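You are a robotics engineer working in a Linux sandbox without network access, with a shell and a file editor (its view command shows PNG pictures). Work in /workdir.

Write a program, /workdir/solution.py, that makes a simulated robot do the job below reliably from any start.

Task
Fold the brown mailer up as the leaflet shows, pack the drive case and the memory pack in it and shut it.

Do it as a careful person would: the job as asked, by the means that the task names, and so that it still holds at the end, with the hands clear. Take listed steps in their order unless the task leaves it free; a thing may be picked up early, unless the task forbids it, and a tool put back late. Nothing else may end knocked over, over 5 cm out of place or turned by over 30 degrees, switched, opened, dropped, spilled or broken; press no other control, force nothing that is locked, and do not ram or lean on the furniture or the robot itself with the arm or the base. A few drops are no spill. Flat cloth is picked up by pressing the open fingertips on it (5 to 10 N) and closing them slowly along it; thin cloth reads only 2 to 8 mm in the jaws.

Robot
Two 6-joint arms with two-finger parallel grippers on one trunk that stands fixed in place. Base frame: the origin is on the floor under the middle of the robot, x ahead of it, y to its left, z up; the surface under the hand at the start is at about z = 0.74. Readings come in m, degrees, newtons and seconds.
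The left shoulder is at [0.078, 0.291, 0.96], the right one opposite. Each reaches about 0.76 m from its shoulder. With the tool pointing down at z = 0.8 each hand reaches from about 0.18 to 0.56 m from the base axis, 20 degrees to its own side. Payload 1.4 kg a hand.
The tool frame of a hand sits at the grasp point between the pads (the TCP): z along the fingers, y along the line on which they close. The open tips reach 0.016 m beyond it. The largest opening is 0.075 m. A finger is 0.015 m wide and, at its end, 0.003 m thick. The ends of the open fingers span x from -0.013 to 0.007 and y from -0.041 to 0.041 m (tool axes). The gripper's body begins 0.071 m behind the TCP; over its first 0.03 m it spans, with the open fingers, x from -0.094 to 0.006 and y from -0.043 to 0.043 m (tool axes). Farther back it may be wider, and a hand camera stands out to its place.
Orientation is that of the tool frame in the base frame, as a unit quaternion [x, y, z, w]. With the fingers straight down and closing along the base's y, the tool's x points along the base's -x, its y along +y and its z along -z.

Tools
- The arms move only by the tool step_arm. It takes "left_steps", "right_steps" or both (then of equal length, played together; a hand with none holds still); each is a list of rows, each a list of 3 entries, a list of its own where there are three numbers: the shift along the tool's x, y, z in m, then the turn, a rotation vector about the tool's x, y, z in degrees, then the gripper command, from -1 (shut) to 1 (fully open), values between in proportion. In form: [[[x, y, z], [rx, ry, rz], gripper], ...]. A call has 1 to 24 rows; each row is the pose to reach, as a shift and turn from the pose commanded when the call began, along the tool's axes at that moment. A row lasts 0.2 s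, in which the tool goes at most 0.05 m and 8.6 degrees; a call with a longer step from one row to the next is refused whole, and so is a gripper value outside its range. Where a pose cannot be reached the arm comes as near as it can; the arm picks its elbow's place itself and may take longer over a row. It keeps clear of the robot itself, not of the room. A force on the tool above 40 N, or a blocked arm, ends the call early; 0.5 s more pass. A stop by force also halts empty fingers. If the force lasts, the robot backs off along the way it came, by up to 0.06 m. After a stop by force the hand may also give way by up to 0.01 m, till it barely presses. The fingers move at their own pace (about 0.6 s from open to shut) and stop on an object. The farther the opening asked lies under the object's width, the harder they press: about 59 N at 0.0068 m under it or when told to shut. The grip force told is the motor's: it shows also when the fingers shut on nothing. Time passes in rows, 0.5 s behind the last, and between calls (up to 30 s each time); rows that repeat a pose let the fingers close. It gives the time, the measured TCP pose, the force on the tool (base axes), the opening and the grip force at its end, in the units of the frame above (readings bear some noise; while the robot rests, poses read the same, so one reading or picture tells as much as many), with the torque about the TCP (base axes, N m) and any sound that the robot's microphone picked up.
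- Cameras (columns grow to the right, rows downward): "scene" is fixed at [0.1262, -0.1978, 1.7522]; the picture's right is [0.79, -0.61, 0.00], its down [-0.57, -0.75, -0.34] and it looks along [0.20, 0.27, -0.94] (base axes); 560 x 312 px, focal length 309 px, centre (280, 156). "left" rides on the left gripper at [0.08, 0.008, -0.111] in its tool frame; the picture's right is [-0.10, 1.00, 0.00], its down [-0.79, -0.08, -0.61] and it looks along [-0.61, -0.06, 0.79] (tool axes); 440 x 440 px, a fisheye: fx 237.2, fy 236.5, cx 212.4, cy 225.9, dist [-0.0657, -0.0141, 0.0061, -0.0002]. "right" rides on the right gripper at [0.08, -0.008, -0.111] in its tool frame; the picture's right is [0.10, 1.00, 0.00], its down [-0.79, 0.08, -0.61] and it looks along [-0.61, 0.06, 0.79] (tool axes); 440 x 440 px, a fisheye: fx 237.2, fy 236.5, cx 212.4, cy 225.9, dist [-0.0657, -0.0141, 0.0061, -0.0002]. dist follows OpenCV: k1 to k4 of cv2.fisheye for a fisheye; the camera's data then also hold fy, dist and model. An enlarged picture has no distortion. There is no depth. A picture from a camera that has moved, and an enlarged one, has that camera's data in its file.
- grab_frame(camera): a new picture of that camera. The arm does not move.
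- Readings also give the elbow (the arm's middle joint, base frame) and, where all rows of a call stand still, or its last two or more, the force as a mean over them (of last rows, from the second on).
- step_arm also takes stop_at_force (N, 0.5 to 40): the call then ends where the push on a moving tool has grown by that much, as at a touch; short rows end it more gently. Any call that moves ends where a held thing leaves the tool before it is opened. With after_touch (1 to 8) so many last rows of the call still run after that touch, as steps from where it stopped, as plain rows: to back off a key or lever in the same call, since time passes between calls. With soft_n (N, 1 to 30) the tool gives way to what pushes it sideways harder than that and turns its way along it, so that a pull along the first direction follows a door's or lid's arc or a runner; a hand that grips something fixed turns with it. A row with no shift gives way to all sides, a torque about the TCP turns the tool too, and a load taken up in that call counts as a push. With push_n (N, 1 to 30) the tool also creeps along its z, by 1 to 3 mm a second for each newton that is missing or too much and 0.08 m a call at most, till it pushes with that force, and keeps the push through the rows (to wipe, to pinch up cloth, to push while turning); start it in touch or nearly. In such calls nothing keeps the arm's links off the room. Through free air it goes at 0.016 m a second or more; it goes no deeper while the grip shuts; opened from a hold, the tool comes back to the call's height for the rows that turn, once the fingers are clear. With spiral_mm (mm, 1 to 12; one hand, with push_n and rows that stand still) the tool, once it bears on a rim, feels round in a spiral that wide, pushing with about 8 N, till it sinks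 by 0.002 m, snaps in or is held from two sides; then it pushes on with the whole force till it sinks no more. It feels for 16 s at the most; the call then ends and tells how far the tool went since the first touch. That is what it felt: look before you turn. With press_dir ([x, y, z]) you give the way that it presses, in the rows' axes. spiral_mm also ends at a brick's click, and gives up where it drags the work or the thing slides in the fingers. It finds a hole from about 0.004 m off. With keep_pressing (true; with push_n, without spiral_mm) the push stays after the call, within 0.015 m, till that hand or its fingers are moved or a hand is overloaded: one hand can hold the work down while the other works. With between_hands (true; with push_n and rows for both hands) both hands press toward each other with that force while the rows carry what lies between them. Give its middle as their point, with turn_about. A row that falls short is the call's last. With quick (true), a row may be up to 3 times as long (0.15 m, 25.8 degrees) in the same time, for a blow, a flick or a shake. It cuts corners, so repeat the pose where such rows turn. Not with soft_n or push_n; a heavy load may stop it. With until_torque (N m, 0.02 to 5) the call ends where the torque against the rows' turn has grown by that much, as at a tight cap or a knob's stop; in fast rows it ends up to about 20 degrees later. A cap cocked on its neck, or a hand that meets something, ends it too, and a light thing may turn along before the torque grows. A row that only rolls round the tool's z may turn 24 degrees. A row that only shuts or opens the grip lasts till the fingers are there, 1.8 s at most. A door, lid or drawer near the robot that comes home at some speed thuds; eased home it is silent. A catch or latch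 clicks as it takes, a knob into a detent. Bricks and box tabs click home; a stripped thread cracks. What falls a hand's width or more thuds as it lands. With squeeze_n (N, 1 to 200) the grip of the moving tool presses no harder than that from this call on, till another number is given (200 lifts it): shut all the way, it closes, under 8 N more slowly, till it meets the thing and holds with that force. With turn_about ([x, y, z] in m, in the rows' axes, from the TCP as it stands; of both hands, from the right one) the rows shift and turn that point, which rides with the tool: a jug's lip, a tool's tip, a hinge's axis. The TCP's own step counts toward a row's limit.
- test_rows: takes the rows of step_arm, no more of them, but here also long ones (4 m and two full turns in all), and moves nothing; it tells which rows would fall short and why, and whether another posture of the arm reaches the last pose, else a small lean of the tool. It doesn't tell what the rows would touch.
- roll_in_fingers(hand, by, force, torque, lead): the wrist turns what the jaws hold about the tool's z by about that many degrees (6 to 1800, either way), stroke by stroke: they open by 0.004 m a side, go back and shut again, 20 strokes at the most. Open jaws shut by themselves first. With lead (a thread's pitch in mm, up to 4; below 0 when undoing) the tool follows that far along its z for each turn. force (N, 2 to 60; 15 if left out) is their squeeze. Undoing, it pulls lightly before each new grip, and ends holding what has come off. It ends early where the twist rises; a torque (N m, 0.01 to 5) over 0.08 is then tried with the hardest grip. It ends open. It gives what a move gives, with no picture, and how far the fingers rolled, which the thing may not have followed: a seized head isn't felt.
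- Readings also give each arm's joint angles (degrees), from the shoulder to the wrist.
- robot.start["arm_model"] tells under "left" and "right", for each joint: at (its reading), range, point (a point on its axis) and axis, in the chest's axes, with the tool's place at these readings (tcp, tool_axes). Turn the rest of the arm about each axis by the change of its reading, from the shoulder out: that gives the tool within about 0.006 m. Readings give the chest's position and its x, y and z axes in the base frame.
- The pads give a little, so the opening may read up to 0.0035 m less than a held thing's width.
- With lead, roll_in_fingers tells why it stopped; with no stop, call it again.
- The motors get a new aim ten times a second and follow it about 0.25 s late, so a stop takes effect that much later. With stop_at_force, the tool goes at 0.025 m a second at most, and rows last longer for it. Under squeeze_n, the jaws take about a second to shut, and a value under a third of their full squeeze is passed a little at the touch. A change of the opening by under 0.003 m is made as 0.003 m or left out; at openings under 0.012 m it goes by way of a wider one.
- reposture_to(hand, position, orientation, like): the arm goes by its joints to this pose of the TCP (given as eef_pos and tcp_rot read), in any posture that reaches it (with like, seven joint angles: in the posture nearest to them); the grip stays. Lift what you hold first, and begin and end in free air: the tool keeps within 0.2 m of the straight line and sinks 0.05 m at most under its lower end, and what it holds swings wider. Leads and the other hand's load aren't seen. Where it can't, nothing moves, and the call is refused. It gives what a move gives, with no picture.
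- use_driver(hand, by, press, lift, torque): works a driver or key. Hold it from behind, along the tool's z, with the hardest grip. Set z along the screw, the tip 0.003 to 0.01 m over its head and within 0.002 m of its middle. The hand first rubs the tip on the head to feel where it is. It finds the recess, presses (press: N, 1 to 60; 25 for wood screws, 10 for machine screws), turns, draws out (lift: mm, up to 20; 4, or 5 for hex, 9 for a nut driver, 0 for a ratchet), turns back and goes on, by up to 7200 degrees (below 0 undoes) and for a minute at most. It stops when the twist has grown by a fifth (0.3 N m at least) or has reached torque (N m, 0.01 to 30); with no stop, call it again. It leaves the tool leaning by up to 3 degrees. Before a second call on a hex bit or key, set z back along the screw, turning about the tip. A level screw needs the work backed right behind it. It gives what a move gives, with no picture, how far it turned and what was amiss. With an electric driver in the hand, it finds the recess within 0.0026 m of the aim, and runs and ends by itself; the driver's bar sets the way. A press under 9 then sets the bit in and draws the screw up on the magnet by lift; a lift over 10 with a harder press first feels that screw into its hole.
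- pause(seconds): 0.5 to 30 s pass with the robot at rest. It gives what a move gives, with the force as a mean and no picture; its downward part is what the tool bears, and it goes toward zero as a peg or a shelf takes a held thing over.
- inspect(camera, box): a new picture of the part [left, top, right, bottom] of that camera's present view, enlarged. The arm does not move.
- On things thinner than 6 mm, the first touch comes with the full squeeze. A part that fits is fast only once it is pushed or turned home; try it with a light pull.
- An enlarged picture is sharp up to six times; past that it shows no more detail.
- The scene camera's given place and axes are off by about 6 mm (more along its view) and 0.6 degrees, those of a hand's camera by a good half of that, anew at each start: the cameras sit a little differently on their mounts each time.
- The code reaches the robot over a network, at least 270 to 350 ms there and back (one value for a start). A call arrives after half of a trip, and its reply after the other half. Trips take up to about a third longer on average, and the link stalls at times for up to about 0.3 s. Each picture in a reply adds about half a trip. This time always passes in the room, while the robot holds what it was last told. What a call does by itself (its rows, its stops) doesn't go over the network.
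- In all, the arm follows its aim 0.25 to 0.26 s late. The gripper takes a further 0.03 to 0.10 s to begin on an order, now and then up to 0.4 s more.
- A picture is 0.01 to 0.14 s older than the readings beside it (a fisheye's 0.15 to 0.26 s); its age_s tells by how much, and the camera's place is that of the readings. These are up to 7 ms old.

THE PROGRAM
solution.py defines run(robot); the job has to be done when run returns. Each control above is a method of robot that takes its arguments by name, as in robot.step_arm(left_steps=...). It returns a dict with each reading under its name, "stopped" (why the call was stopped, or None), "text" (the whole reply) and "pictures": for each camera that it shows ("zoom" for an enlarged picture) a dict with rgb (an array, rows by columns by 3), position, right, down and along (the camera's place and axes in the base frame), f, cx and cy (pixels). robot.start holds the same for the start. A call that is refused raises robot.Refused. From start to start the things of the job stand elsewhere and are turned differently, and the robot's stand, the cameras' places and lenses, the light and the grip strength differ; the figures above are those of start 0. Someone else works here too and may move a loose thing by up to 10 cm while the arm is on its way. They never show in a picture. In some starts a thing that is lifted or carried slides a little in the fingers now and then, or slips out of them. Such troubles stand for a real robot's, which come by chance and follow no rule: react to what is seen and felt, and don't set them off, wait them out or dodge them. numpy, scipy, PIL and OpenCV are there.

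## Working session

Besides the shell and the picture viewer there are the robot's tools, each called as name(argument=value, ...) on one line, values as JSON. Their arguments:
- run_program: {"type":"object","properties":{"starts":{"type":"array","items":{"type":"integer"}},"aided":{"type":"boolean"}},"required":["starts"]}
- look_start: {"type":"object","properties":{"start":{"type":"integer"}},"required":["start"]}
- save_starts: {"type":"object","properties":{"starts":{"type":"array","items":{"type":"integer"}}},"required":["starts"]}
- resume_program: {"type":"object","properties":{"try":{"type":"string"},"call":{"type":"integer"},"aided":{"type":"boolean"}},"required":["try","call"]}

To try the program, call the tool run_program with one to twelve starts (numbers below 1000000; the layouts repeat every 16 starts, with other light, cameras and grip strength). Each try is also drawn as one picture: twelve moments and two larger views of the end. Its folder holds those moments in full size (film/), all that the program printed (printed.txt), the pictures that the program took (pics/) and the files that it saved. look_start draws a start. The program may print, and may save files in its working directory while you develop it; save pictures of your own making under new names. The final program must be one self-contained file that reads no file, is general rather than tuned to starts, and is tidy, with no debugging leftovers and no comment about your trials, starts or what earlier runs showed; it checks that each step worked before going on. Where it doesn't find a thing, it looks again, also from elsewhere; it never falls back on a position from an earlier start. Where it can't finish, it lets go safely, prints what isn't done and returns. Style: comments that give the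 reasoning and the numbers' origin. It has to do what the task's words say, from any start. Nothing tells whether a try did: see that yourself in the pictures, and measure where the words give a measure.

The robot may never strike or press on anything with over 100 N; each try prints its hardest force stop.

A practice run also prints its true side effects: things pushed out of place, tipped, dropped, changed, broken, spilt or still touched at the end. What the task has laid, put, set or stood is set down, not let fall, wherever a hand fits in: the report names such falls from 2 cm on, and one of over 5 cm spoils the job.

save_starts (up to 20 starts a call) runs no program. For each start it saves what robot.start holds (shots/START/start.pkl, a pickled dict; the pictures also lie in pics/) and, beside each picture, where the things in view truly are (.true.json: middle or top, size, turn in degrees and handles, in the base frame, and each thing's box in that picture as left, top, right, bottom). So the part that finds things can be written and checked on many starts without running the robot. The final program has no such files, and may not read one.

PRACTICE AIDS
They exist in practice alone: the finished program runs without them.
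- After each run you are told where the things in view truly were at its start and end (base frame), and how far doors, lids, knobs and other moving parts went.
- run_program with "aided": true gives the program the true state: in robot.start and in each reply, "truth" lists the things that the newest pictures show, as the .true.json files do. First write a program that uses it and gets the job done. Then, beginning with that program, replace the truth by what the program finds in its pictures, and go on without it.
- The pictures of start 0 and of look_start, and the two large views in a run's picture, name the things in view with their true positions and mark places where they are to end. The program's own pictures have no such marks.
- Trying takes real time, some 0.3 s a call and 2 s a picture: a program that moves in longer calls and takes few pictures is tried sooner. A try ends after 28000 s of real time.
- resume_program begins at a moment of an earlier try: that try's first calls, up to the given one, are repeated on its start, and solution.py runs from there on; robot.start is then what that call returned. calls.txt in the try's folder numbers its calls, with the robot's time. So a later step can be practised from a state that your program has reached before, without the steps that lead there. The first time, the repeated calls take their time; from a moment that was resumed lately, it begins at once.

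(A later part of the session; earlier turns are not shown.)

run_program(starts=[216,232,213,229,220,201,207,208,210,211,228,219], aided=true)

```text
start 216: the program ran to its end; ended at 921 s after 461 calls; force stops 0; side effects: none; picture: runs/103_start216/film.png
truly, at the start (base frame, m): brown mailer middle [0.458, -0.07, 0.741], turned -81.0 degrees; drive case middle [0.533, 0.308, 0.748], turned 57.0 degrees; brown mailer inside top [0.462, -0.069, 0.743], turned -81.0 degrees; memory pack middle [0.542, -0.396, 0.748], turned 146.0 degrees; brown mailer right front ear middle [0.394, -0.196, 0.741], turned to -0.0 degrees (shut 90.0, open 0.0); brown mailer left front ear middle [0.358, 0.029, 0.741], turned to -0.0 degrees (shut 90.0, open 0.0); brown mailer front wall middle [0.375, -0.083, 0.741], turned to 0.0 degrees (shut 90.0, open 0.0); brown mailer left inner wall middle [0.427, 0.119, 0.741], turned to 0.0 degrees (shut 90.0, open 0.0); brown mailer left wall top middle [0.433, 0.086, 0.741], turned to 0.0 degrees (shut 90.0, open 0.0); brown mailer right outer wall middle [0.478, -0.192, 0.741], turned to -0.0 degrees (shut 90.0, open 0.0); brown mailer left outer wall middle [0.438, 0.052, 0.741], turned to -0.0 degrees (shut 90.0, open 0.0); brown mailer right wall top middle [0.484, -0.226, 0.741], turned to 0.0 degrees (shut 90.0, open 0.0); brown mailer right inner wall middle [0.489, -0.258, 0.741], turned to 0.0 degrees (shut 90.0, open 0.0); brown mailer right back ear middle [0.558, -0.169, 0.741], turned to 0.0 degrees (shut 90.0, open 0.0); brown mailer left back ear middle [0.522, 0.056, 0.741], turned to 0.0 degrees (shut 90.0, open 0.0); brown mailer back wall middle [0.542, -0.056, 0.741], turned to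 -0.0 degrees (shut 90.0, open 0.0)
truly, at the end (base frame, m): brown mailer middle [0.422, 0.003, 0.741], turned -89.0 degrees; brown mailer right wall top middle [0.423, -0.087, 0.802], turned to 91.4 degrees (shut 90.0, open 0.0); brown mailer right outer wall middle [0.423, -0.091, 0.772], turned to 89.6 degrees (shut 90.0, open 0.0); brown mailer right lid wing middle [0.424, -0.079, 0.778], turned to 90.5 degrees (shut 90.0, open 0.0); brown mailer right inner wall middle [0.423, -0.084, 0.772], turned to 88.0 degrees (shut 90.0, open 0.0); brown mailer left wall top middle [0.421, 0.093, 0.802], turned to 92.8 degrees (shut 90.0, open 0.0); brown mailer left outer wall middle [0.421, 0.096, 0.772], turned to 89.6 degrees (shut 90.0, open 0.0); brown mailer left inner wall middle [0.421, 0.089, 0.772], turned to 86.6 degrees (shut 90.0, open 0.0); brown mailer left lid wing middle [0.422, 0.085, 0.778], turned to 90.8 degrees (shut 90.0, open 0.0); brown mailer lid middle [0.422, 0.003, 0.8], turned to 91.2 degrees (shut 90.0, open 0.0); brown mailer back wall middle [0.475, 0.003, 0.772], turned to 91.2 degrees (shut 90.0, open 0.0); brown mailer tuck flap middle [0.37, 0.002, 0.771], turned to 88.4 degrees (shut 90.0, open 0.0); brown mailer front wall middle [0.367, 0.002, 0.772], turned to 89.2 degrees (shut 90.0, open 0.0); mailer leaflet middle [0.9, -0.077, 0.873], turned -94.0 degrees
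truly, parts that move: brown mailer right front ear turns from 90 (shut) to 0 (open) degrees: -0 at the start, -25.3 to 143.1 on the way, 89.5 at the end; brown mailer left front ear turns from 90 (shut) to 0 (open) degrees: -0 at the start, -25.3 to 142.1 on the way, 89.5 at the end; brown mailer front wall turns from 90 (shut) to 0 (open) degrees: 0 at the start, 0 to 145.5 on the way, 89.2 at the end; brown mailer left inner wall turns from 90 (shut) to 0 (open) degrees: 0 at the start, 0 to 111.9 on the way, 86.6 at the end; brown mailer left wall top turns from 90 (shut) to 0 (open) degrees: 0 at the start, 0 to 96.6 on the way, 92.8 at the end; brown mailer right outer wall turns from 90 (shut) to 0 (open) degrees: -0 at the start, -0 to 90.5 on the way, 89.6 at the end; brown mailer left outer wall turns from 90 (shut) to 0 (open) degrees: -0 at the start, -0.1 to 90.7 on the way, 89.6 at the end; brown mailer right wall top turns from 90 (shut) to 0 (open) degrees: 0 at the start, 0 to 99.8 on the way, 91.4 at the end
The mailer is folded, packed and shut.

start 232: the program ran to its end; ended at 967 s after 470 calls; force stops 0; side effects: none; picture: runs/103_start232/film.png
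truly, at the start (base frame, m): brown mailer middle [0.458, -0.07, 0.741], turned -81.0 degrees; drive case middle [0.533, 0.308, 0.748], turned 57.0 degrees; brown mailer inside top [0.462, -0.069, 0.743], turned -81.0 degrees; memory pack middle [0.542, -0.396, 0.748], turned 146.0 degrees; brown mailer right inner wall middle [0.489, -0.258, 0.741], turned to 0.0 degrees (shut 90.0, open 0.0); brown mailer right front ear middle [0.394, -0.195, 0.741], turned to -0.0 degrees (shut 90.0, open 0.0); brown mailer right wall top middle [0.484, -0.226, 0.741], turned to 0.0 degrees (shut 90.0, open 0.0); brown mailer left inner wall middle [0.427, 0.119, 0.741], turned to 0.0 degrees (shut 90.0, open 0.0)
truly, at the end (base frame, m): brown mailer middle [0.424, 0.001, 0.741], turned -89.0 degrees; brown mailer right wall top middle [0.425, -0.089, 0.803], turned to 87.1 degrees (shut 90.0, open 0.0); brown mailer right outer wall middle [0.426, -0.092, 0.772], turned to 89.5 degrees (shut 90.0, open 0.0); brown mailer right inner wall middle [0.425, -0.085, 0.773], turned to 92.2 degrees (shut 90.0, open 0.0); brown mailer right lid wing middle [0.426, -0.08, 0.778], turned to 91.6 degrees (shut 90.0, open 0.0); brown mailer left wall top middle [0.423, 0.092, 0.803], turned to 85.9 degrees (shut 90.0, open 0.0); brown mailer left outer wall middle [0.423, 0.095, 0.772], turned to 89.6 degrees (shut 90.0, open 0.0); brown mailer left inner wall middle [0.423, 0.088, 0.773], turned to 93.4 degrees (shut 90.0, open 0.0); brown mailer left lid wing middle [0.424, 0.084, 0.778], turned to 89.2 degrees (shut 90.0, open 0.0); brown mailer lid middle [0.425, 0.001, 0.8], turned to 91.3 degrees (shut 90.0, open 0.0); brown mailer back wall middle [0.478, 0.002, 0.772],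 turned to 91.2 degrees (shut 90.0, open 0.0); brown mailer tuck flap middle [0.373, 0.001, 0.771], turned to 88.3 degrees (shut 90.0, open 0.0); brown mailer front wall middle [0.37, 0.001, 0.772], turned to 89.2 degrees (shut 90.0, open 0.0); mailer leaflet middle [0.9, -0.077, 0.873], turned -94.0 degrees
truly, parts that move: brown mailer right inner wall turns from 90 (shut) to 0 (open) degrees: 0 at the start, 0 to 107.3 on the way, 92.2 at the end; brown mailer right front ear turns from 90 (shut) to 0 (open) degrees: -0 at the start, -24.8 to 143.7 on the way, 89.5 at the end; brown mailer right wall top turns from 90 (shut) to 0 (open) degrees: 0 at the start, 0 to 100 on the way, 87.1 at the end; brown mailer left inner wall turns from 90 (shut) to 0 (open) degrees: 0 at the start, 0 to 109.8 on the way, 93.4 at the end; brown mailer right outer wall turns from 90 (shut) to 0 (open) degrees: -0 at the start, -0 to 90.5 on the way, 89.5 at the end; brown mailer front wall turns from 90 (shut) to 0 (open) degrees: 0 at the start, 0 to 145.3 on the way, 89.2 at the end; brown mailer right back ear turns from 90 (shut) to 0 (open) degrees: 0 at the start, -24 to 139.9 on the way, 89.5 at the end; brown mailer left wall top turns from 90 (shut) to 0 (open) degrees: 0 at the start, 0 to 97.9 on the way, 85.9 at the end
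The mailer is folded, packed and shut.

start 213: the program ran to its end; ended at 1047 s after 517 calls; force stops 0; side effects: none; picture: runs/103_start213/film.png
truly, at the start (base frame, m): brown mailer middle [0.444, -0.136, 0.741], turned -117.0 degrees; drive case middle [0.498, 0.332, 0.748], turned -114.0 degrees; brown mailer inside top [0.448, -0.137, 0.743], turned -117.0 degrees; memory pack middle [0.502, -0.405, 0.748], turned 39.0 degrees; brown mailer right inner wall middle [0.356, -0.305, 0.741], turned to 0.0 degrees (shut 90.0, open 0.0); brown mailer right wall top middle [0.371, -0.276, 0.741], turned to 0.0 degrees (shut 90.0, open 0.0); brown mailer right outer wall middle [0.387, -0.246, 0.741], turned to -0.0 degrees (shut 90.0, open 0.0); brown mailer right back ear middle [0.465, -0.275, 0.741], turned to 0.0 degrees (shut 90.0, open 0.0); brown mailer right front ear middle [0.318, -0.198, 0.741], turned to -0.0 degrees (shut 90.0, open 0.0); brown mailer right lid wing middle [0.545, -0.306, 0.741], turned to 0.0 degrees (shut 90.0, open 0.0)
truly, at the end (base frame, m): brown mailer right wall top middle [0.428, -0.084, 0.803], turned to 88.1 degrees (shut 90.0, open 0.0); brown mailer right outer wall middle [0.428, -0.088, 0.772], turned to 89.5 degrees (shut 90.0, open 0.0); brown mailer right lid wing middle [0.429, -0.076, 0.778], turned to 89.0 degrees (shut 90.0, open 0.0); brown mailer right inner wall middle [0.429, -0.08, 0.773], turned to 91.2 degrees (shut 90.0, open 0.0); brown mailer left wall top middle [0.432, 0.096, 0.803], turned to 86.5 degrees (shut 90.0, open 0.0); brown mailer left outer wall middle [0.432, 0.099, 0.772], turned to 89.6 degrees (shut 90.0, open 0.0); brown mailer left inner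 wall middle [0.432, 0.092, 0.773], turned to 92.8 degrees (shut 90.0, open 0.0); brown mailer left lid wing middle [0.432, 0.088, 0.778], turned to 89.4 degrees (shut 90.0, open 0.0); brown mailer lid middle [0.43, 0.006, 0.8], turned to 91.3 degrees (shut 90.0, open 0.0); brown mailer back wall middle [0.483, 0.005, 0.772], turned to 91.2 degrees (shut 90.0, open 0.0); brown mailer tuck flap middle [0.379, 0.007, 0.771], turned to 88.3 degrees (shut 90.0, open 0.0); brown mailer front wall middle [0.376, 0.007, 0.772], turned to 89.2 degrees (shut 90.0, open 0.0); mailer leaflet middle [0.874, -0.073, 0.873], turned -87.0 degrees
truly, parts that move: brown mailer right inner wall turns from 90 (shut) to 0 (open) degrees: 0 at the start, 0 to 109.5 on the way, 91.2 at the end; brown mailer right wall top turns from 90 (shut) to 0 (open) degrees: 0 at the start, 0 to 99.8 on the way, 88.1 at the end; brown mailer right outer wall turns from 90 (shut) to 0 (open) degrees: -0 at the start, -0 to 90.4 on the way, 89.5 at the end; brown mailer right back ear turns from 90 (shut) to 0 (open) degrees: 0 at the start, -22.9 to 137.2 on the way, 89.5 at the end; brown mailer right front ear turns from 90 (shut) to 0 (open) degrees: -0 at the start, -26.5 to 142.4 on the way, 89.9 at the end; brown mailer right lid wing turns from 90 (shut) to 0 (open) degrees: 0 at the start, 0 to 149.5 on the way, 89 at the end; brown mailer front wall turns from 90 (shut) to 0 (open) degrees: 0 at the start, 0 to 145.9 on the way, 89.2 at the end; brown mailer back wall turns from 90 (shut) to 0 (open) degrees: -0 at the start, -0.1 to 146 on the way, 91.2 at the end
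Trouble in packing the drive case: the drive case does not go down beside the pack.
The mailer is folded, packed and shut.

start 229: the program ran to its end; ended at 999 s after 492 calls; force stops 0; side effects: none; picture: runs/103_start229/film.png
truly, at the start (base frame, m): brown mailer middle [0.444, -0.136, 0.741], turned -117.0 degrees; drive case middle [0.498, 0.332, 0.748], turned -114.0 degrees; brown mailer inside top [0.448, -0.137, 0.743], turned -117.0 degrees; memory pack middle [0.502, -0.405, 0.748], turned 39.0 degrees; brown mailer right front ear middle [0.318, -0.198, 0.741], turned to -0.0 degrees (shut 90.0, open 0.0); brown mailer right outer wall middle [0.387, -0.246, 0.741], turned to -0.0 degrees (shut 90.0, open 0.0); brown mailer right wall top middle [0.371, -0.276, 0.741], turned to 0.0 degrees (shut 90.0, open 0.0); brown mailer right inner wall middle [0.356, -0.305, 0.741], turned to 0.0 degrees (shut 90.0, open 0.0); brown mailer front wall middle [0.369, -0.097, 0.741], turned to 0.0 degrees (shut 90.0, open 0.0); brown mailer right back ear middle [0.465, -0.275, 0.741], turned to 0.0 degrees (shut 90.0, open 0.0); brown mailer back wall middle [0.519, -0.175, 0.741], turned to -0.0 degrees (shut 90.0, open 0.0); brown mailer left front ear middle [0.423, 0.004, 0.741], turned to -0.0 degrees (shut 90.0, open 0.0); brown mailer right lid wing middle [0.545, -0.306, 0.741], turned to 0.0 degrees (shut 90.0, open 0.0); brown mailer left outer wall middle [0.501, -0.026, 0.741], turned to -0.0 degrees (shut 90.0, open 0.0); brown mailer lid middle [0.593, -0.213, 0.741], turned to -0.0 degrees (shut 90.0, open 0.0); brown mailer left back ear middle [0.57, -0.073, 0.741], turned to 0.0 degrees (shut 90.0, open 0.0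)
truly, at the end (base frame, m): brown mailer middle [0.439, 0.007, 0.741], turned -86.0 degrees; brown mailer right wall top middle [0.444, -0.083, 0.803], turned to 79.5 degrees (shut 90.0, open 0.0); brown mailer right outer wall middle [0.445, -0.086, 0.772], turned to 89.6 degrees (shut 90.0, open 0.0); brown mailer left wall top middle [0.433, 0.097, 0.802], turned to 92.3 degrees (shut 90.0, open 0.0); brown mailer right inner wall middle [0.444, -0.079, 0.774], turned to 99.7 degrees (shut 90.0, open 0.0); brown mailer right lid wing middle [0.445, -0.075, 0.778], turned to 89.1 degrees (shut 90.0, open 0.0); brown mailer left outer wall middle [0.433, 0.101, 0.772], turned to 89.6 degrees (shut 90.0, open 0.0); brown mailer left inner wall middle [0.433, 0.093, 0.772], turned to 87.1 degrees (shut 90.0, open 0.0); brown mailer left lid wing middle [0.434, 0.089, 0.778], turned to 89.7 degrees (shut 90.0, open 0.0); brown mailer lid middle [0.439, 0.007, 0.8], turned to 91.2 degrees (shut 90.0, open 0.0); brown mailer back wall middle [0.492, 0.011, 0.772], turned to 91.2 degrees (shut 90.0, open 0.0); brown mailer tuck flap middle [0.387, 0.004, 0.771], turned to 88.4 degrees (shut 90.0, open 0.0); brown mailer front wall middle [0.384, 0.004, 0.772], turned to 89.2 degrees (shut 90.0, open 0.0); mailer leaflet middle [0.874, -0.073, 0.873], turned -87.0 degrees
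truly, parts that move: brown mailer right front ear turns from 90 (shut) to 0 (open) degrees: -0 at the start, -27.4 to 140.5 on the way, 90 at the end; brown mailer right outer wall turns from 90 (shut) to 0 (open) degrees: -0 at the start, -0 to 90.5 on the way, 89.6 at the end; brown mailer right wall top turns from 90 (shut) to 0 (open) degrees: 0 at the start, 0 to 100 on the way, 79.5 at the end; brown mailer right inner wall turns from 90 (shut) to 0 (open) degrees: 0 at the start, 0 to 111.5 on the way, 99.7 at the end; brown mailer front wall turns from 90 (shut) to 0 (open) degrees: 0 at the start, 0 to 146.2 on the way, 89.2 at the end; brown mailer right back ear turns from 90 (shut) to 0 (open) degrees: 0 at the start, -22.5 to 137.4 on the way, 89.5 at the end; brown mailer back wall turns from 90 (shut) to 0 (open) degrees: -0 at the start, -0.1 to 145.9 on the way, 91.2 at the end; brown mailer left front ear turns from 90 (shut) to 0 (open) degrees: -0 at the start, -27.4 to 140.4 on the way, 89.5 at the end
The mailer is folded, packed and shut.

start 220: the program ran to its end; ended at 938 s after 470 calls; force stops 0; side effects: none; picture: runs/103_start220/film.png
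truly, at the start (base frame, m): brown mailer middle [0.459, -0.015, 0.741], turned -79.0 degrees; drive case middle [0.56, 0.254, 0.748], turned -172.0 degrees; brown mailer inside top [0.462, -0.014, 0.743], turned -79.0 degrees; memory pack middle [0.519, -0.3, 0.748], turned -61.0 degrees; brown mailer left front ear middle [0.355, 0.081, 0.741], turned to -0.0 degrees (shut 90.0, open 0.0); brown mailer left outer wall middle [0.435, 0.107, 0.741], turned to -0.0 degrees (shut 90.0, open 0.0); brown mailer left wall top middle [0.429, 0.14, 0.741], turned to 0.0 degrees (shut 90.0, open 0.0); brown mailer left inner wall middle [0.422, 0.173, 0.741], turned to 0.0 degrees (shut 90.0, open 0.0); brown mailer front wall middle [0.376, -0.031, 0.741], turned to 0.0 degrees (shut 90.0, open 0.0); brown mailer left back ear middle [0.519, 0.113, 0.741], turned to 0.0 degrees (shut 90.0, open 0.0); brown mailer back wall middle [0.542, 0.001, 0.741], turned to -0.0 degrees (shut 90.0, open 0.0); brown mailer right front ear middle [0.398, -0.142, 0.741], turned to -0.0 degrees (shut 90.0, open 0.0); brown mailer left lid wing middle [0.604, 0.119, 0.741], turned to 0.0 degrees (shut 90.0, open 0.0); brown mailer right outer wall middle [0.482, -0.137, 0.741], turned to -0.0 degrees (shut 90.0, open 0.0); brown mailer lid middle [0.623, 0.017, 0.741], turned to -0.0 degrees (shut 90.0, open 0.0); brown mailer right wall top middle [0.488, -0.17, 0.741], turned to 0.0 degrees (shut 90.0, open 0.0)
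truly, at the end (base frame, m): brown mailer right wall top middle [0.435, -0.093, 0.803], turned to 89.3 degrees (shut 90.0, open 0.0); brown mailer right outer wall middle [0.435, -0.096, 0.772], turned to 89.5 degrees (shut 90.0, open 0.0); brown mailer right lid wing middle [0.435, -0.085, 0.778], turned to 89.0 degrees (shut 90.0, open 0.0); brown mailer left wall top middle [0.43, 0.087, 0.802], turned to 93.2 degrees (shut 90.0, open 0.0); brown mailer left outer wall middle [0.43, 0.091, 0.772], turned to 89.6 degrees (shut 90.0, open 0.0); brown mailer left inner wall middle [0.43, 0.084, 0.772], turned to 86.2 degrees (shut 90.0, open 0.0); brown mailer lid middle [0.433, -0.003, 0.8], turned to 91.3 degrees (shut 90.0, open 0.0); brown mailer back wall middle [0.486, -0.001, 0.772], turned to 91.2 degrees (shut 90.0, open 0.0); brown mailer tuck flap middle [0.381, -0.004, 0.771], turned to 88.3 degrees (shut 90.0, open 0.0); brown mailer front wall middle [0.378, -0.004, 0.772], turned to 89.2 degrees (shut 90.0, open 0.0); mailer leaflet middle [0.886, -0.057, 0.873], turned -90.0 degrees
truly, parts that move: brown mailer left front ear turns from 90 (shut) to 0 (open) degrees: -0 at the start, -25.6 to 142 on the way, 89.5 at the end; brown mailer left outer wall turns from 90 (shut) to 0 (open) degrees: -0 at the start, -0.1 to 90.5 on the way, 89.6 at the end; brown mailer left wall top turns from 90 (shut) to 0 (open) degrees: 0 at the start, 0 to 97.6 on the way, 93.2 at the end; brown mailer left inner wall turns from 90 (shut) to 0 (open) degrees: 0 at the start, 0 to 109.1 on the way, 86.2 at the end; brown mailer front wall turns from 90 (shut) to 0 (open) degrees: 0 at the start, 0 to 145.6 on the way, 89.2 at the end; brown mailer left back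 ear turns from 90 (shut) to 0 (open) degrees: 0 at the start, -20.1 to 141.8 on the way, 89.5 at the end; brown mailer back wall turns from 90 (shut) to 0 (open) degrees: -0 at the start, -0.1 to 145 on the way, 91.2 at the end; brown mailer right front ear turns from 90 (shut) to 0 (open) degrees: -0 at the start, -25.6 to 140.9 on the way, 89.5 at the end
The mailer is folded, packed and shut.

start 201: the program ran to its end; ended at 997 s after 504 calls; force stops 0; side effects: none; picture: runs/103_start201/film.png
truly, at the start (base frame, m): brown mailer middle [0.341, -0.098, 0.741], turned -129.0 degrees; drive case middle [0.426, 0.233, 0.748], turned 14.0 degrees; brown mailer inside top [0.344, -0.101, 0.743], turned -129.0 degrees; memory pack middle [0.328, -0.467, 0.748], turned -17.0 degrees; brown mailer left front ear middle [0.348, 0.042, 0.741], turned to -0.0 degrees (shut 90.0, open 0.0); brown mailer front wall middle [0.276, -0.045, 0.741], turned to 0.0 degrees (shut 90.0, open 0.0); brown mailer left outer wall middle [0.419, -0.002, 0.741], turned to -0.0 degrees (shut 90.0, open 0.0); brown mailer left wall top middle [0.441, 0.024, 0.741], turned to 0.0 degrees (shut 90.0, open 0.0); brown mailer right back ear middle [0.333, -0.239, 0.741], turned to 0.0 degrees (shut 90.0, open 0.0); brown mailer right front ear middle [0.204, -0.134, 0.741], turned to -0.0 degrees (shut 90.0, open 0.0); brown mailer right wall top middle [0.241, -0.221, 0.741], turned to 0.0 degrees (shut 90.0, open 0.0); brown mailer right outer wall middle [0.262, -0.194, 0.741], turned to -0.0 degrees (shut 90.0, open 0.0); brown mailer right inner wall middle [0.22, -0.246, 0.741], turned to 0.0 degrees (shut 90.0, open 0.0); brown mailer left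 inner wall middle [0.462, 0.049, 0.741], turned to 0.0 degrees (shut 90.0, open 0.0); brown mailer right lid wing middle [0.405, -0.286, 0.741], turned to 0.0 degrees (shut 90.0, open 0.0); brown mailer left back ear middle [0.477, -0.063, 0.741], turned to 0.0 degrees (shut 90.0, open 0.0)
truly, at the end (base frame, m): brown mailer right wall top middle [0.44, -0.09, 0.802], turned to 91.6 degrees (shut 90.0, open 0.0); brown mailer right outer wall middle [0.44, -0.094, 0.772], turned to 89.6 degrees (shut 90.0, open 0.0); brown mailer right inner wall middle [0.44, -0.087, 0.772], turned to 87.8 degrees (shut 90.0, open 0.0); brown mailer left wall top middle [0.435, 0.09, 0.802], turned to 93.6 degrees (shut 90.0, open 0.0); brown mailer left outer wall middle [0.435, 0.093, 0.772], turned to 89.6 degrees (shut 90.0, open 0.0); brown mailer left inner wall middle [0.435, 0.086, 0.772], turned to 85.7 degrees (shut 90.0, open 0.0); brown mailer left lid wing middle [0.436, 0.082, 0.778], turned to 90.1 degrees (shut 90.0, open 0.0); brown mailer lid middle [0.438, 0.0, 0.8], turned to 91.3 degrees (shut 90.0, open 0.0); brown mailer back wall middle [0.491, 0.001, 0.772], turned to 91.2 degrees (shut 90.0, open 0.0); mailer leaflet middle [0.723, -0.141, 0.873], turned -98.0 degrees; brown mailer tuck flap middle [0.386, -0.001, 0.771], turned to 88.3 degrees (shut 90.0, open 0.0); brown mailer front wall middle [0.383, -0.001, 0.772], turned to 89.2 degrees (shut 90.0, open 0.0)
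truly, parts that move: brown mailer left front ear turns from 90 (shut) to 0 (open) degrees: -0 at the start, -25.9 to 142.5 on the way, 89.5 at the end; brown mailer front wall turns from 90 (shut) to 0 (open) degrees: 0 at the start, 0 to 145.7 on the way, 89.2 at the end; brown mailer left outer wall turns from 90 (shut) to 0 (open) degrees: -0 at the start, -0.1 to 90.5 on the way, 89.6 at the end; brown mailer left wall top turns from 90 (shut) to 0 (open) degrees: 0 at the start, 0 to 95.1 on the way, 93.6 at the end; brown mailer right back ear turns from 90 (shut) to 0 (open) degrees: 0 at the start, -21.7 to 142.5 on the way, 89.5 at the end; brown mailer right front ear turns from 90 (shut) to 0 (open) degrees: -0 at the start, -25.9 to 140.7 on the way, 89.8 at the end; brown mailer right wall top turns from 90 (shut) to 0 (open) degrees: 0 at the start, 0 to 99.5 on the way, 91.6 at the end; brown mailer right outer wall turns from 90 (shut) to 0 (open) degrees: -0 at the start, -0 to 90.4 on the way, 89.6 at the end
Trouble in making room round the mailer: there is no room to put the drive case aside.
The mailer is folded, packed and shut.

start 207: the program ran to its end; ended at 964 s after 477 calls; force stops 0; side effects: none; picture: runs/103_start207/film.png
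truly, at the start (base frame, m): brown mailer middle [0.358, -0.137, 0.741], turned -48.0 degrees; drive case middle [0.315, 0.313, 0.748], turned -173.0 degrees; brown mailer inside top [0.361, -0.135, 0.743], turned -48.0 degrees; memory pack middle [0.293, -0.359, 0.748], turned 133.0 degrees; brown mailer front wall middle [0.295, -0.193, 0.741], turned to 0.0 degrees (shut 90.0, open 0.0); brown mailer right front ear middle [0.372, -0.277, 0.741], turned to -0.0 degrees (shut 90.0, open 0.0); brown mailer right outer wall middle [0.44, -0.23, 0.741], turned to -0.0 degrees (shut 90.0, open 0.0); brown mailer right wall top middle [0.463, -0.255, 0.741], turned to 0.0 degrees (shut 90.0, open 0.0); brown mailer left front ear middle [0.22, -0.108, 0.741], turned to -0.0 degrees (shut 90.0, open 0.0); brown mailer right inner wall middle [0.485, -0.28, 0.741], turned to 0.0 degrees (shut 90.0, open 0.0); brown mailer back wall middle [0.421, -0.081, 0.741], turned to -0.0 degrees (shut 90.0, open 0.0); brown mailer right back ear middle [0.495, -0.167, 0.741], turned to 0.0 degrees (shut 90.0, open 0.0); brown mailer left outer wall middle [0.275, -0.045, 0.741], turned to -0.0 degrees (shut 90.0, open 0.0); brown mailer left wall top middle [0.252, -0.02, 0.741], turned to 0.0 degrees (shut 90.0, open 0.0); brown mailer left back ear middle [0.344, 0.003, 0.741], turned to 0.0 degrees (shut 90.0, open 0.0); brown mailer left inner wall middle [0.23, 0.005, 0.741], turned to 0.0 degrees (shut 90.0, open 0.0)
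truly, at the end (base frame, m): brown mailer right wall top middle [0.429, -0.09, 0.802], turned to 91.6 degrees (shut 90.0, open 0.0); brown mailer right outer wall middle [0.429, -0.093, 0.772], turned to 89.5 degrees (shut 90.0, open 0.0); brown mailer right lid wing middle [0.43, -0.082, 0.778], turned to 89.0 degrees (shut 90.0, open 0.0); brown mailer right inner wall middle [0.429, -0.086, 0.772], turned to 87.8 degrees (shut 90.0, open 0.0); brown mailer left wall top middle [0.427, 0.091, 0.802], turned to 92.8 degrees (shut 90.0, open 0.0); brown mailer left outer wall middle [0.427, 0.094, 0.772], turned to 89.6 degrees (shut 90.0, open 0.0); brown mailer left inner wall middle [0.427, 0.087, 0.772], turned to 86.5 degrees (shut 90.0, open 0.0); brown mailer left lid wing middle [0.428, 0.083, 0.778], turned to 89.2 degrees (shut 90.0, open 0.0); brown mailer lid middle [0.428, 0.0, 0.8], turned to 91.3 degrees (shut 90.0, open 0.0); brown mailer back wall middle [0.481, 0.001, 0.772], turned to 91.2 degrees (shut 90.0, open 0.0); brown mailer tuck flap middle [0.376, 0.0, 0.771], turned to 88.3 degrees (shut 90.0, open 0.0); brown mailer front wall middle [0.373, 0.0, 0.772], turned to 89.2 degrees (shut 90.0, open 0.0); mailer leaflet middle [0.716, -0.113, 0.873], turned -100.0 degrees
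truly, parts that move: brown mailer front wall turns from 90 (shut) to 0 (open) degrees: 0 at the start, 0 to 145.8 on the way, 89.2 at the end; brown mailer right front ear turns from 90 (shut) to 0 (open) degrees: -0 at the start, -26.2 to 141.5 on the way, 89.5 at the end; brown mailer right outer wall turns from 90 (shut) to 0 (open) degrees: -0 at the start, -0 to 90.4 on the way, 89.5 at the end; brown mailer right wall top turns from 90 (shut) to 0 (open) degrees: 0 at the start, 0 to 99.9 on the way, 91.6 at the end; brown mailer left front ear turns from 90 (shut) to 0 (open) degrees: -0 at the start, -26.2 to 142.3 on the way, 89.5 at the end; brown mailer right inner wall turns from 90 (shut) to 0 (open) degrees: 0 at the start, 0 to 106.3 on the way, 87.8 at the end; brown mailer back wall turns from 90 (shut) to 0 (open) degrees: -0 at the start, -0.1 to 146.4 on the way, 91.2 at the end; brown mailer right back ear turns from 90 (shut) to 0 (open) degrees: 0 at the start, -24.2 to 136.8 on the way, 89.5 at the end
The mailer is folded, packed and shut.

start 208: the program ran to its end; ended at 918 s after 460 calls; force stops 0; side effects: none; picture: runs/103_start208/film.png
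truly, at the start (base frame, m): brown mailer middle [0.354, 0.054, 0.741], turned -101.0 degrees; drive case middle [0.408, 0.379, 0.748], turned 37.0 degrees; brown mailer inside top [0.358, 0.053, 0.743], turned -101.0 degrees; memory pack middle [0.419, -0.237, 0.748], turned 175.0 degrees; brown mailer right wall top middle [0.323, -0.101, 0.741], turned to 0.0 degrees (shut 90.0, open 0.0); brown mailer right outer wall middle [0.33, -0.068, 0.741], turned to -0.0 degrees (shut 90.0, open 0.0); brown mailer left inner wall middle [0.391, 0.241, 0.741], turned to 0.0 degrees (shut 90.0, open 0.0); brown mailer right inner wall middle [0.317, -0.134, 0.741], turned to 0.0 degrees (shut 90.0, open 0.0); brown mailer left wall top middle [0.385, 0.209, 0.741], turned to 0.0 degrees (shut 90.0, open 0.0); brown mailer left outer wall middle [0.378, 0.175, 0.741], turned to -0.0 degrees (shut 90.0, open 0.0); brown mailer right front ear middle [0.25, -0.041, 0.741], turned to -0.0 degrees (shut 90.0, open 0.0); brown mailer left front ear middle [0.295, 0.182, 0.741], turned to -0.0 degrees (shut 90.0, open 0.0); brown mailer right back ear middle [0.413, -0.074, 0.741], turned to 0.0 degrees (shut 90.0, open 0.0); brown mailer left back ear middle [0.458, 0.149, 0.741], turned to 0.0 degrees (shut 90.0, open 0.0); brown mailer front wall middle [0.271, 0.07, 0.741], turned to 0.0 degrees (shut 90.0, open 0.0); brown mailer back wall middle [0.437, 0.037, 0.741], turned to -0.0 degrees (shut 90.0, open 0.0)
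truly, at the end (base frame, m): brown mailer middle [0.423, 0.003, 0.741], turned -88.0 degrees; brown mailer right wall top middle [0.427, -0.087, 0.802], turned to 91.7 degrees (shut 90.0, open 0.0); brown mailer right outer wall middle [0.427, -0.09, 0.772], turned to 89.6 degrees (shut 90.0, open 0.0); brown mailer right lid wing middle [0.427, -0.079, 0.778], turned to 89.0 degrees (shut 90.0, open 0.0); brown mailer right inner wall middle [0.427, -0.083, 0.772], turned to 87.6 degrees (shut 90.0, open 0.0); brown mailer left wall top middle [0.419, 0.093, 0.802], turned to 93.6 degrees (shut 90.0, open 0.0); brown mailer left outer wall middle [0.419, 0.097, 0.772], turned to 89.6 degrees (shut 90.0, open 0.0); brown mailer left inner wall middle [0.419, 0.089, 0.772], turned to 85.7 degrees (shut 90.0, open 0.0); brown mailer left lid wing middle [0.42, 0.085, 0.778], turned to 89.0 degrees (shut 90.0, open 0.0); brown mailer lid middle [0.423, 0.003, 0.8], turned to 91.3 degrees (shut 90.0, open 0.0); brown mailer back wall middle [0.476, 0.005, 0.772], turned to 91.2 degrees (shut 90.0, open 0.0); brown mailer tuck flap middle [0.371, 0.001, 0.771], turned to 88.3 degrees (shut 90.0, open 0.0); brown mailer front wall middle [0.368, 0.001, 0.772], turned to 89.2 degrees (shut 90.0, open 0.0); mailer leaflet middle [0.766, 0.119, 0.873], turned -82.0 degrees; yellow plug middle [0.614, -0.593, 0.745], turned -86.0 degrees
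truly, parts that move: brown mailer right wall top turns from 90 (shut) to 0 (open) degrees: 0 at the start, 0 to 99.8 on the way, 91.7 at the end; brown mailer right outer wall turns from 90 (shut) to 0 (open) degrees: -0 at the start, -0.1 to 90.4 on the way, 89.6 at the end; brown mailer left inner wall turns from 90 (shut) to 0 (open) degrees: 0 at the start, 0 to 108.2 on the way, 85.7 at the end; brown mailer right inner wall turns from 90 (shut) to 0 (open) degrees: 0 at the start, 0 to 106.8 on the way, 87.6 at the end; brown mailer left wall top turns from 90 (shut) to 0 (open) degrees: 0 at the start, 0 to 98.1 on the way, 93.6 at the end; brown mailer left outer wall turns from 90 (shut) to 0 (open) degrees: -0 at the start, -0.1 to 90.4 on the way, 89.6 at the end; brown mailer right front ear turns from 90 (shut) to 0 (open) degrees: -0 at the start, -23.7 to 138.2 on the way, 89.5 at the end; brown mailer left front ear turns from 90 (shut) to 0 (open) degrees: -0 at the start, -23.7 to 142 on the way, 89.5 at the end
The mailer is folded, packed and shut.

start 210: the program ran to its end; ended at 1033 s after 500 calls; force stops 0; side effects: none; picture: runs/103_start210/film.png
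truly, at the start (base frame, m): brown mailer middle [0.499, -0.13, 0.741], turned 33.0 degrees; drive case middle [0.515, 0.312, 0.748], turned -113.0 degrees; brown mailer inside top [0.497, -0.127, 0.743], turned 33.0 degrees; memory pack middle [0.518, -0.355, 0.748], turned -94.0 degrees; brown mailer tuck flap middle [0.363, 0.076, 0.741], turned to -0.0 degrees (shut 90.0, open 0.0); brown mailer left lid wing middle [0.32, -0.048, 0.741], turned to 0.0 degrees (shut 90.0, open 0.0); brown mailer lid middle [0.407, 0.01, 0.741], turned to -0.0 degrees (shut 90.0, open 0.0); brown mailer right lid wing middle [0.494, 0.068, 0.741], turned to 0.0 degrees (shut 90.0, open 0.0); brown mailer left back ear middle [0.358, -0.123, 0.741], turned to 0.0 degrees (shut 90.0, open 0.0); brown mailer back wall middle [0.452, -0.059, 0.741], turned to -0.0 degrees (shut 90.0, open 0.0); brown mailer left inner wall middle [0.34, -0.235, 0.741], turned to 0.0 degrees (shut 90.0, open 0.0); brown mailer right back ear middle [0.548, 0.002, 0.741], turned to 0.0 degrees (shut 90.0, open 0.0); brown mailer left front ear middle [0.45, -0.262, 0.741], turned to -0.0 degrees (shut 90.0, open 0.0); brown mailer left wall top middle [0.367, -0.217, 0.741], turned to 0.0 degrees (shut 90.0, open 0.0); brown mailer left outer wall middle [0.396, -0.198, 0.741], turned to -0.0 degrees (shut 90.0, open 0.0)
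truly, at the end (base frame, m): brown mailer middle [0.435, -0.002, 0.741], turned -89.0 degrees; brown mailer right wall top middle [0.436, -0.092, 0.802], turned to 91.5 degrees (shut 90.0, open 0.0); brown mailer right outer wall middle [0.436, -0.095, 0.772], turned to 89.5 degrees (shut 90.0, open 0.0); brown mailer right lid wing middle [0.437, -0.084, 0.778], turned to 89.0 degrees (shut 90.0, open 0.0); brown mailer right inner wall middle [0.436, -0.088, 0.772], turned to 87.8 degrees (shut 90.0, open 0.0); brown mailer left wall top middle [0.433, 0.089, 0.802], turned to 93.7 degrees (shut 90.0, open 0.0); brown mailer left outer wall middle [0.433, 0.092, 0.772], turned to 89.6 degrees (shut 90.0, open 0.0); brown mailer left inner wall middle [0.433, 0.085, 0.772], turned to 85.7 degrees (shut 90.0, open 0.0); brown mailer left lid wing middle [0.434, 0.081, 0.778], turned to 89.4 degrees (shut 90.0, open 0.0); brown mailer lid middle [0.435, -0.002, 0.8], turned to 91.3 degrees (shut 90.0, open 0.0); brown mailer back wall middle [0.488, -0.001, 0.772], turned to 91.2 degrees (shut 90.0, open 0.0); brown mailer tuck flap middle [0.383, -0.003, 0.771], turned to 88.3 degrees (shut 90.0, open 0.0); brown mailer front wall middle [0.38, -0.003, 0.772], turned to 89.2 degrees (shut 90.0, open 0.0); mailer leaflet middle [0.856, -0.046, 0.873], turned -90.0 degrees
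truly, parts that move: brown mailer tuck flap turns from 90 (shut) to 0 (open) degrees: -0 at the start, -2 to 126.3 on the way, 88.3 at the end; brown mailer left lid wing turns from 90 (shut) to 0 (open) degrees: 0 at the start, 0 to 151 on the way, 89.4 at the end; brown mailer lid turns from 90 (shut) to 0 (open) degrees: -0 at the start, -2.2 to 91.3 on the way, 91.3 at the end; brown mailer right lid wing turns from 90 (shut) to 0 (open) degrees: 0 at the start, 0 to 149.6 on the way, 89 at the end; brown mailer left back ear turns from 90 (shut) to 0 (open) degrees: 0 at the start, -22.8 to 142.9 on the way, 89.5 at the end; brown mailer back wall turns from 90 (shut) to 0 (open) degrees: -0 at the start, -0.1 to 146 on the way, 91.2 at the end; brown mailer left inner wall turns from 90 (shut) to 0 (open) degrees: 0 at the start, 0 to 110.9 on the way, 85.7 at the end; brown mailer right back ear turns from 90 (shut) to 0 (open) degrees: 0 at the start, -22.8 to 141.9 on the way, 89.5 at the end
The mailer is folded, packed and shut.

start 211: the program ran to its end; ended at 894 s after 457 calls; force stops 0; side effects: none; picture: runs/103_start211/film.png
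truly, at the start (base frame, m): brown mailer middle [0.383, -0.011, 0.741], turned -83.0 degrees; drive case middle [0.408, 0.301, 0.748], turned -161.0 degrees; brown mailer inside top [0.387, -0.011, 0.743], turned -83.0 degrees; memory pack middle [0.384, -0.375, 0.748], turned -52.0 degrees; brown mailer left inner wall middle [0.358, 0.178, 0.741], turned to 0.0 degrees (shut 90.0, open 0.0); brown mailer left wall top middle [0.363, 0.145, 0.741], turned to 0.0 degrees (shut 90.0, open 0.0); brown mailer left outer wall middle [0.367, 0.112, 0.741], turned to -0.0 degrees (shut 90.0, open 0.0); brown mailer left back ear middle [0.451, 0.112, 0.741], turned to 0.0 degrees (shut 90.0, open 0.0); brown mailer left front ear middle [0.286, 0.091, 0.741], turned to -0.0 degrees (shut 90.0, open 0.0); brown mailer right front ear middle [0.316, -0.135, 0.741], turned to -0.0 degrees (shut 90.0, open 0.0); brown mailer right outer wall middle [0.4, -0.134, 0.741], turned to -0.0 degrees (shut 90.0, open 0.0); brown mailer left lid wing middle [0.536, 0.114, 0.741], turned to 0.0 degrees (shut 90.0, open 0.0); brown mailer right wall top middle [0.404, -0.168, 0.741], turned to 0.0 degrees (shut 90.0, open 0.0); brown mailer front wall middle [0.3, -0.022, 0.741], turned to 0.0 degrees (shut 90.0, open 0.0); brown mailer right inner wall middle [0.408, -0.201, 0.741], turned to 0.0 degrees (shut 90.0, open 0.0); brown mailer back wall middle [0.467, 0.0, 0.741], turned to -0.0 degrees (shut 90.0, open 0.0)
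truly, at the end (base frame, m): brown mailer middle [0.436, -0.008, 0.741], turned -90.0 degrees; brown mailer right wall top middle [0.436, -0.098, 0.802], turned to 91.8 degrees (shut 90.0, open 0.0); brown mailer right outer wall middle [0.436, -0.101, 0.772], turned to 89.6 degrees (shut 90.0, open 0.0); brown mailer right lid wing middle [0.437, -0.09, 0.778], turned to 89.4 degrees (shut 90.0, open 0.0); brown mailer right inner wall middle [0.436, -0.094, 0.772], turned to 87.5 degrees (shut 90.0, open 0.0); brown mailer left wall top middle [0.436, 0.083, 0.802], turned to 93.6 degrees (shut 90.0, open 0.0); brown mailer left outer wall middle [0.436, 0.086, 0.772], turned to 89.6 degrees (shut 90.0, open 0.0); brown mailer left inner wall middle [0.436, 0.079, 0.772], turned to 85.7 degrees (shut 90.0, open 0.0); brown mailer left lid wing middle [0.437, 0.075, 0.778], turned to 89.0 degrees (shut 90.0, open 0.0); brown mailer lid middle [0.437, -0.008, 0.8], turned to 91.3 degrees (shut 90.0, open 0.0); brown mailer back wall middle [0.49, -0.008, 0.772], turned to 91.2 degrees (shut 90.0, open 0.0); brown mailer tuck flap middle [0.385, -0.008, 0.771], turned to 88.3 degrees (shut 90.0, open 0.0); brown mailer front wall middle [0.382, -0.008, 0.772], turned to 89.2 degrees (shut 90.0, open 0.0); mailer leaflet middle [0.761, -0.103, 0.873], turned -91.0 degrees
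truly, parts that move: brown mailer left inner wall turns from 90 (shut) to 0 (open) degrees: 0 at the start, 0 to 108 on the way, 85.7 at the end; brown mailer left wall top turns from 90 (shut) to 0 (open) degrees: 0 at the start, 0 to 98.3 on the way, 93.6 at the end; brown mailer left outer wall turns from 90 (shut) to 0 (open) degrees: -0 at the start, -0.1 to 90.5 on the way, 89.6 at the end; brown mailer left back ear turns from 90 (shut) to 0 (open) degrees: 0 at the start, -22.5 to 141.8 on the way, 89.5 at the end; brown mailer left front ear turns from 90 (shut) to 0 (open) degrees: -0 at the start, -23.8 to 140.9 on the way, 89.5 at the end; brown mailer right front ear turns from 90 (shut) to 0 (open) degrees: -0 at the start, -23.8 to 138.6 on the way, 89.5 at the end; brown mailer right outer wall turns from 90 (shut) to 0 (open) degrees: -0 at the start, -0 to 90.4 on the way, 89.6 at the end; brown mailer left lid wing turns from 90 (shut) to 0 (open) degrees: 0 at the start, 0 to 150.1 on the way, 89 at the end
The mailer is folded, packed and shut.

start 228: the program ran to its end; ended at 964 s after 467 calls; force stops 0; side effects: none; picture: runs/103_start228/film.png
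truly, at the start (base frame, m): brown mailer middle [0.452, -0.068, 0.741], turned -100.0 degrees; drive case middle [0.388, 0.338, 0.748], turned 136.0 degrees; brown mailer inside top [0.456, -0.069, 0.743], turned -100.0 degrees; memory pack middle [0.543, -0.32, 0.748], turned -102.0 degrees; brown mailer right inner wall middle [0.418, -0.256, 0.741], turned to 0.0 degrees (shut 90.0, open 0.0); brown mailer right wall top middle [0.424, -0.224, 0.741], turned to 0.0 degrees (shut 90.0, open 0.0); brown mailer right outer wall middle [0.43, -0.19, 0.741], turned to -0.0 degrees (shut 90.0, open 0.0); brown mailer right front ear middle [0.35, -0.166, 0.741], turned to -0.0 degrees (shut 90.0, open 0.0); purple lead middle [0.59, -0.818, 0.743]
truly, at the end (base frame, m): brown mailer right wall top middle [0.433, -0.092, 0.802], turned to 92.1 degrees (shut 90.0, open 0.0); brown mailer right outer wall middle [0.433, -0.096, 0.772], turned to 89.6 degrees (shut 90.0, open 0.0); brown mailer right lid wing middle [0.434, -0.084, 0.778], turned to 89.1 degrees (shut 90.0, open 0.0); brown mailer right inner wall middle [0.433, -0.089, 0.772], turned to 87.3 degrees (shut 90.0, open 0.0); brown mailer left wall top middle [0.432, 0.088, 0.802], turned to 93.6 degrees (shut 90.0, open 0.0); brown mailer left outer wall middle [0.432, 0.091, 0.772], turned to 89.6 degrees (shut 90.0, open 0.0); brown mailer left inner wall middle [0.432, 0.084, 0.772], turned to 85.7 degrees (shut 90.0, open 0.0); brown mailer left lid wing middle [0.433, 0.08, 0.778], turned to 89.9 degrees (shut 90.0, open 0.0); brown mailer lid middle [0.433, -0.002, 0.8], turned to 91.3 degrees (shut 90.0, open 0.0); brown mailer back wall middle [0.486, -0.002, 0.772], turned to 91.2 degrees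 (shut 90.0, open 0.0); brown mailer tuck flap middle [0.381, -0.003, 0.771], turned to 88.3 degrees (shut 90.0, open 0.0); brown mailer front wall middle [0.378, -0.003, 0.772], turned to 89.2 degrees (shut 90.0, open 0.0); mailer leaflet middle [0.822, 0.072, 0.873], turned -82.0 degrees
truly, parts that move: brown mailer right inner wall turns from 90 (shut) to 0 (open) degrees: 0 at the start, 0 to 109.9 on the way, 87.3 at the end; brown mailer right wall top turns from 90 (shut) to 0 (open) degrees: 0 at the start, 0 to 99.7 on the way, 92.1 at the end; brown mailer right outer wall turns from 90 (shut) to 0 (open) degrees: -0 at the start, -0 to 90.4 on the way, 89.6 at the end; brown mailer right front ear turns from 90 (shut) to 0 (open) degrees: -0 at the start, -24 to 140.5 on the way, 89.5 at the end; brown mailer right back ear turns from 90 (shut) to 0 (open) degrees: 0 at the start, -22.7 to 144.6 on the way, 89.5 at the end; brown mailer left inner wall turns from 90 (shut) to 0 (open) degrees: 0 at the start, 0 to 110.3 on the way, 85.7 at the end; brown mailer left front ear turns from 90 (shut) to 0 (open) degrees: -0 at the start, -24 to 141.9 on the way, 89.5 at the end; brown mailer left outer wall turns from 90 (shut) to 0 (open) degrees: -0 at the start, -0.1 to 90.5 on the way, 89.6 at the end
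The mailer is folded, packed and shut.

start 219: the program ran to its end; ended at 895 s after 461 calls; force stops 0; side effects: none; picture: runs/103_start219/film.png
truly, at the start (base frame, m): brown mailer middle [0.366, -0.09, 0.741], turned -58.0 degrees; drive case middle [0.458, 0.315, 0.748], turned 44.0 degrees; brown mailer inside top [0.37, -0.087, 0.743], turned -58.0 degrees; memory pack middle [0.424, -0.356, 0.748], turned -37.0 degrees; brown mailer right front ear middle [0.356, -0.23, 0.741], turned to -0.0 degrees (shut 90.0, open 0.0); brown mailer front wall middle [0.295, -0.134, 0.741], turned to 0.0 degrees (shut 90.0, open 0.0); brown mailer right outer wall middle [0.432, -0.195, 0.741], turned to -0.0 degrees (shut 90.0, open 0.0); brown mailer right wall top middle [0.45, -0.223, 0.741], turned to 0.0 degrees (shut 90.0, open 0.0); brown mailer right inner wall middle [0.468, -0.252, 0.741], turned to 0.0 degrees (shut 90.0, open 0.0); brown mailer right back ear middle [0.497, -0.142, 0.741], turned to 0.0 degrees (shut 90.0, open 0.0); brown mailer left front ear middle [0.236, -0.037, 0.741], turned to -0.0 degrees (shut 90.0, open 0.0); brown mailer back wall middle [0.438, -0.045, 0.741], turned to -0.0 degrees (shut 90.0, open 0.0); brown mailer left outer wall middle [0.301, 0.016, 0.741], turned to -0.0 degrees (shut 90.0, open 0.0); brown mailer left wall top middle [0.283, 0.044, 0.741], turned to 0.0 degrees (shut 90.0, open 0.0); brown mailer right lid wing middle [0.564, -0.089, 0.741], turned to 0.0 degrees (shut 90.0, open 0.0); brown mailer left back ear middle [0.377, 0.051, 0.741], turned to 0.0 degrees (shut 90.0, open 0.0)
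truly, at the end (base frame, m): brown mailer right wall top middle [0.434, -0.089, 0.803], turned to 90.4 degrees (shut 90.0, open 0.0); brown mailer right outer wall middle [0.434, -0.093, 0.772], turned to 89.5 degrees (shut 90.0, open 0.0); brown mailer right lid wing middle [0.434, -0.081, 0.778], turned to 89.0 degrees (shut 90.0, open 0.0); brown mailer left wall top middle [0.43, 0.091, 0.802], turned to 90.8 degrees (shut 90.0, open 0.0); brown mailer left outer wall middle [0.43, 0.094, 0.772], turned to 89.5 degrees (shut 90.0, open 0.0); brown mailer left inner wall middle [0.43, 0.087, 0.772], turned to 88.5 degrees (shut 90.0, open 0.0); brown mailer left lid wing middle [0.431, 0.083, 0.778], turned to 89.4 degrees (shut 90.0, open 0.0); brown mailer lid middle [0.432, 0.001, 0.8], turned to 91.3 degrees (shut 90.0, open 0.0); brown mailer back wall middle [0.485, 0.002, 0.772], turned to 91.2 degrees (shut 90.0, open 0.0); brown mailer tuck flap middle [0.38, 0.0, 0.771], turned to 88.3 degrees (shut 90.0, open 0.0); brown mailer front wall middle [0.377, 0.0, 0.772], turned to 89.2 degrees (shut 90.0, open 0.0); mailer leaflet middle [0.792, 0.071, 0.873], turned -85.0 degrees
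truly, parts that move: brown mailer right front ear turns from 90 (shut) to 0 (open) degrees: -0 at the start, -25.7 to 139.3 on the way, 89.5 at the end; brown mailer front wall turns from 90 (shut) to 0 (open) degrees: 0 at the start, 0 to 145.6 on the way, 89.2 at the end; brown mailer right outer wall turns from 90 (shut) to 0 (open) degrees: -0 at the start, -0 to 90.4 on the way, 89.5 at the end; brown mailer right wall top turns from 90 (shut) to 0 (open) degrees: 0 at the start, 0 to 98.9 on the way, 90.4 at the end; brown mailer right inner wall turns from 90 (shut) to 0 (open) degrees: 0 at the start, 0 to 110.9 on the way, 88.9 at the end; brown mailer right back ear turns from 90 (shut) to 0 (open) degrees: 0 at the start, -24.4 to 142.9 on the way, 89.5 at the end; brown mailer left front ear turns from 90 (shut) to 0 (open) degrees: -0 at the start, -25.7 to 141.6 on the way, 89.5 at the end; brown mailer back wall turns from 90 (shut) to 0 (open) degrees: -0 at the start, -0.1 to 146.5 on the way, 91.2 at the end
The mailer is folded, packed and shut.
```

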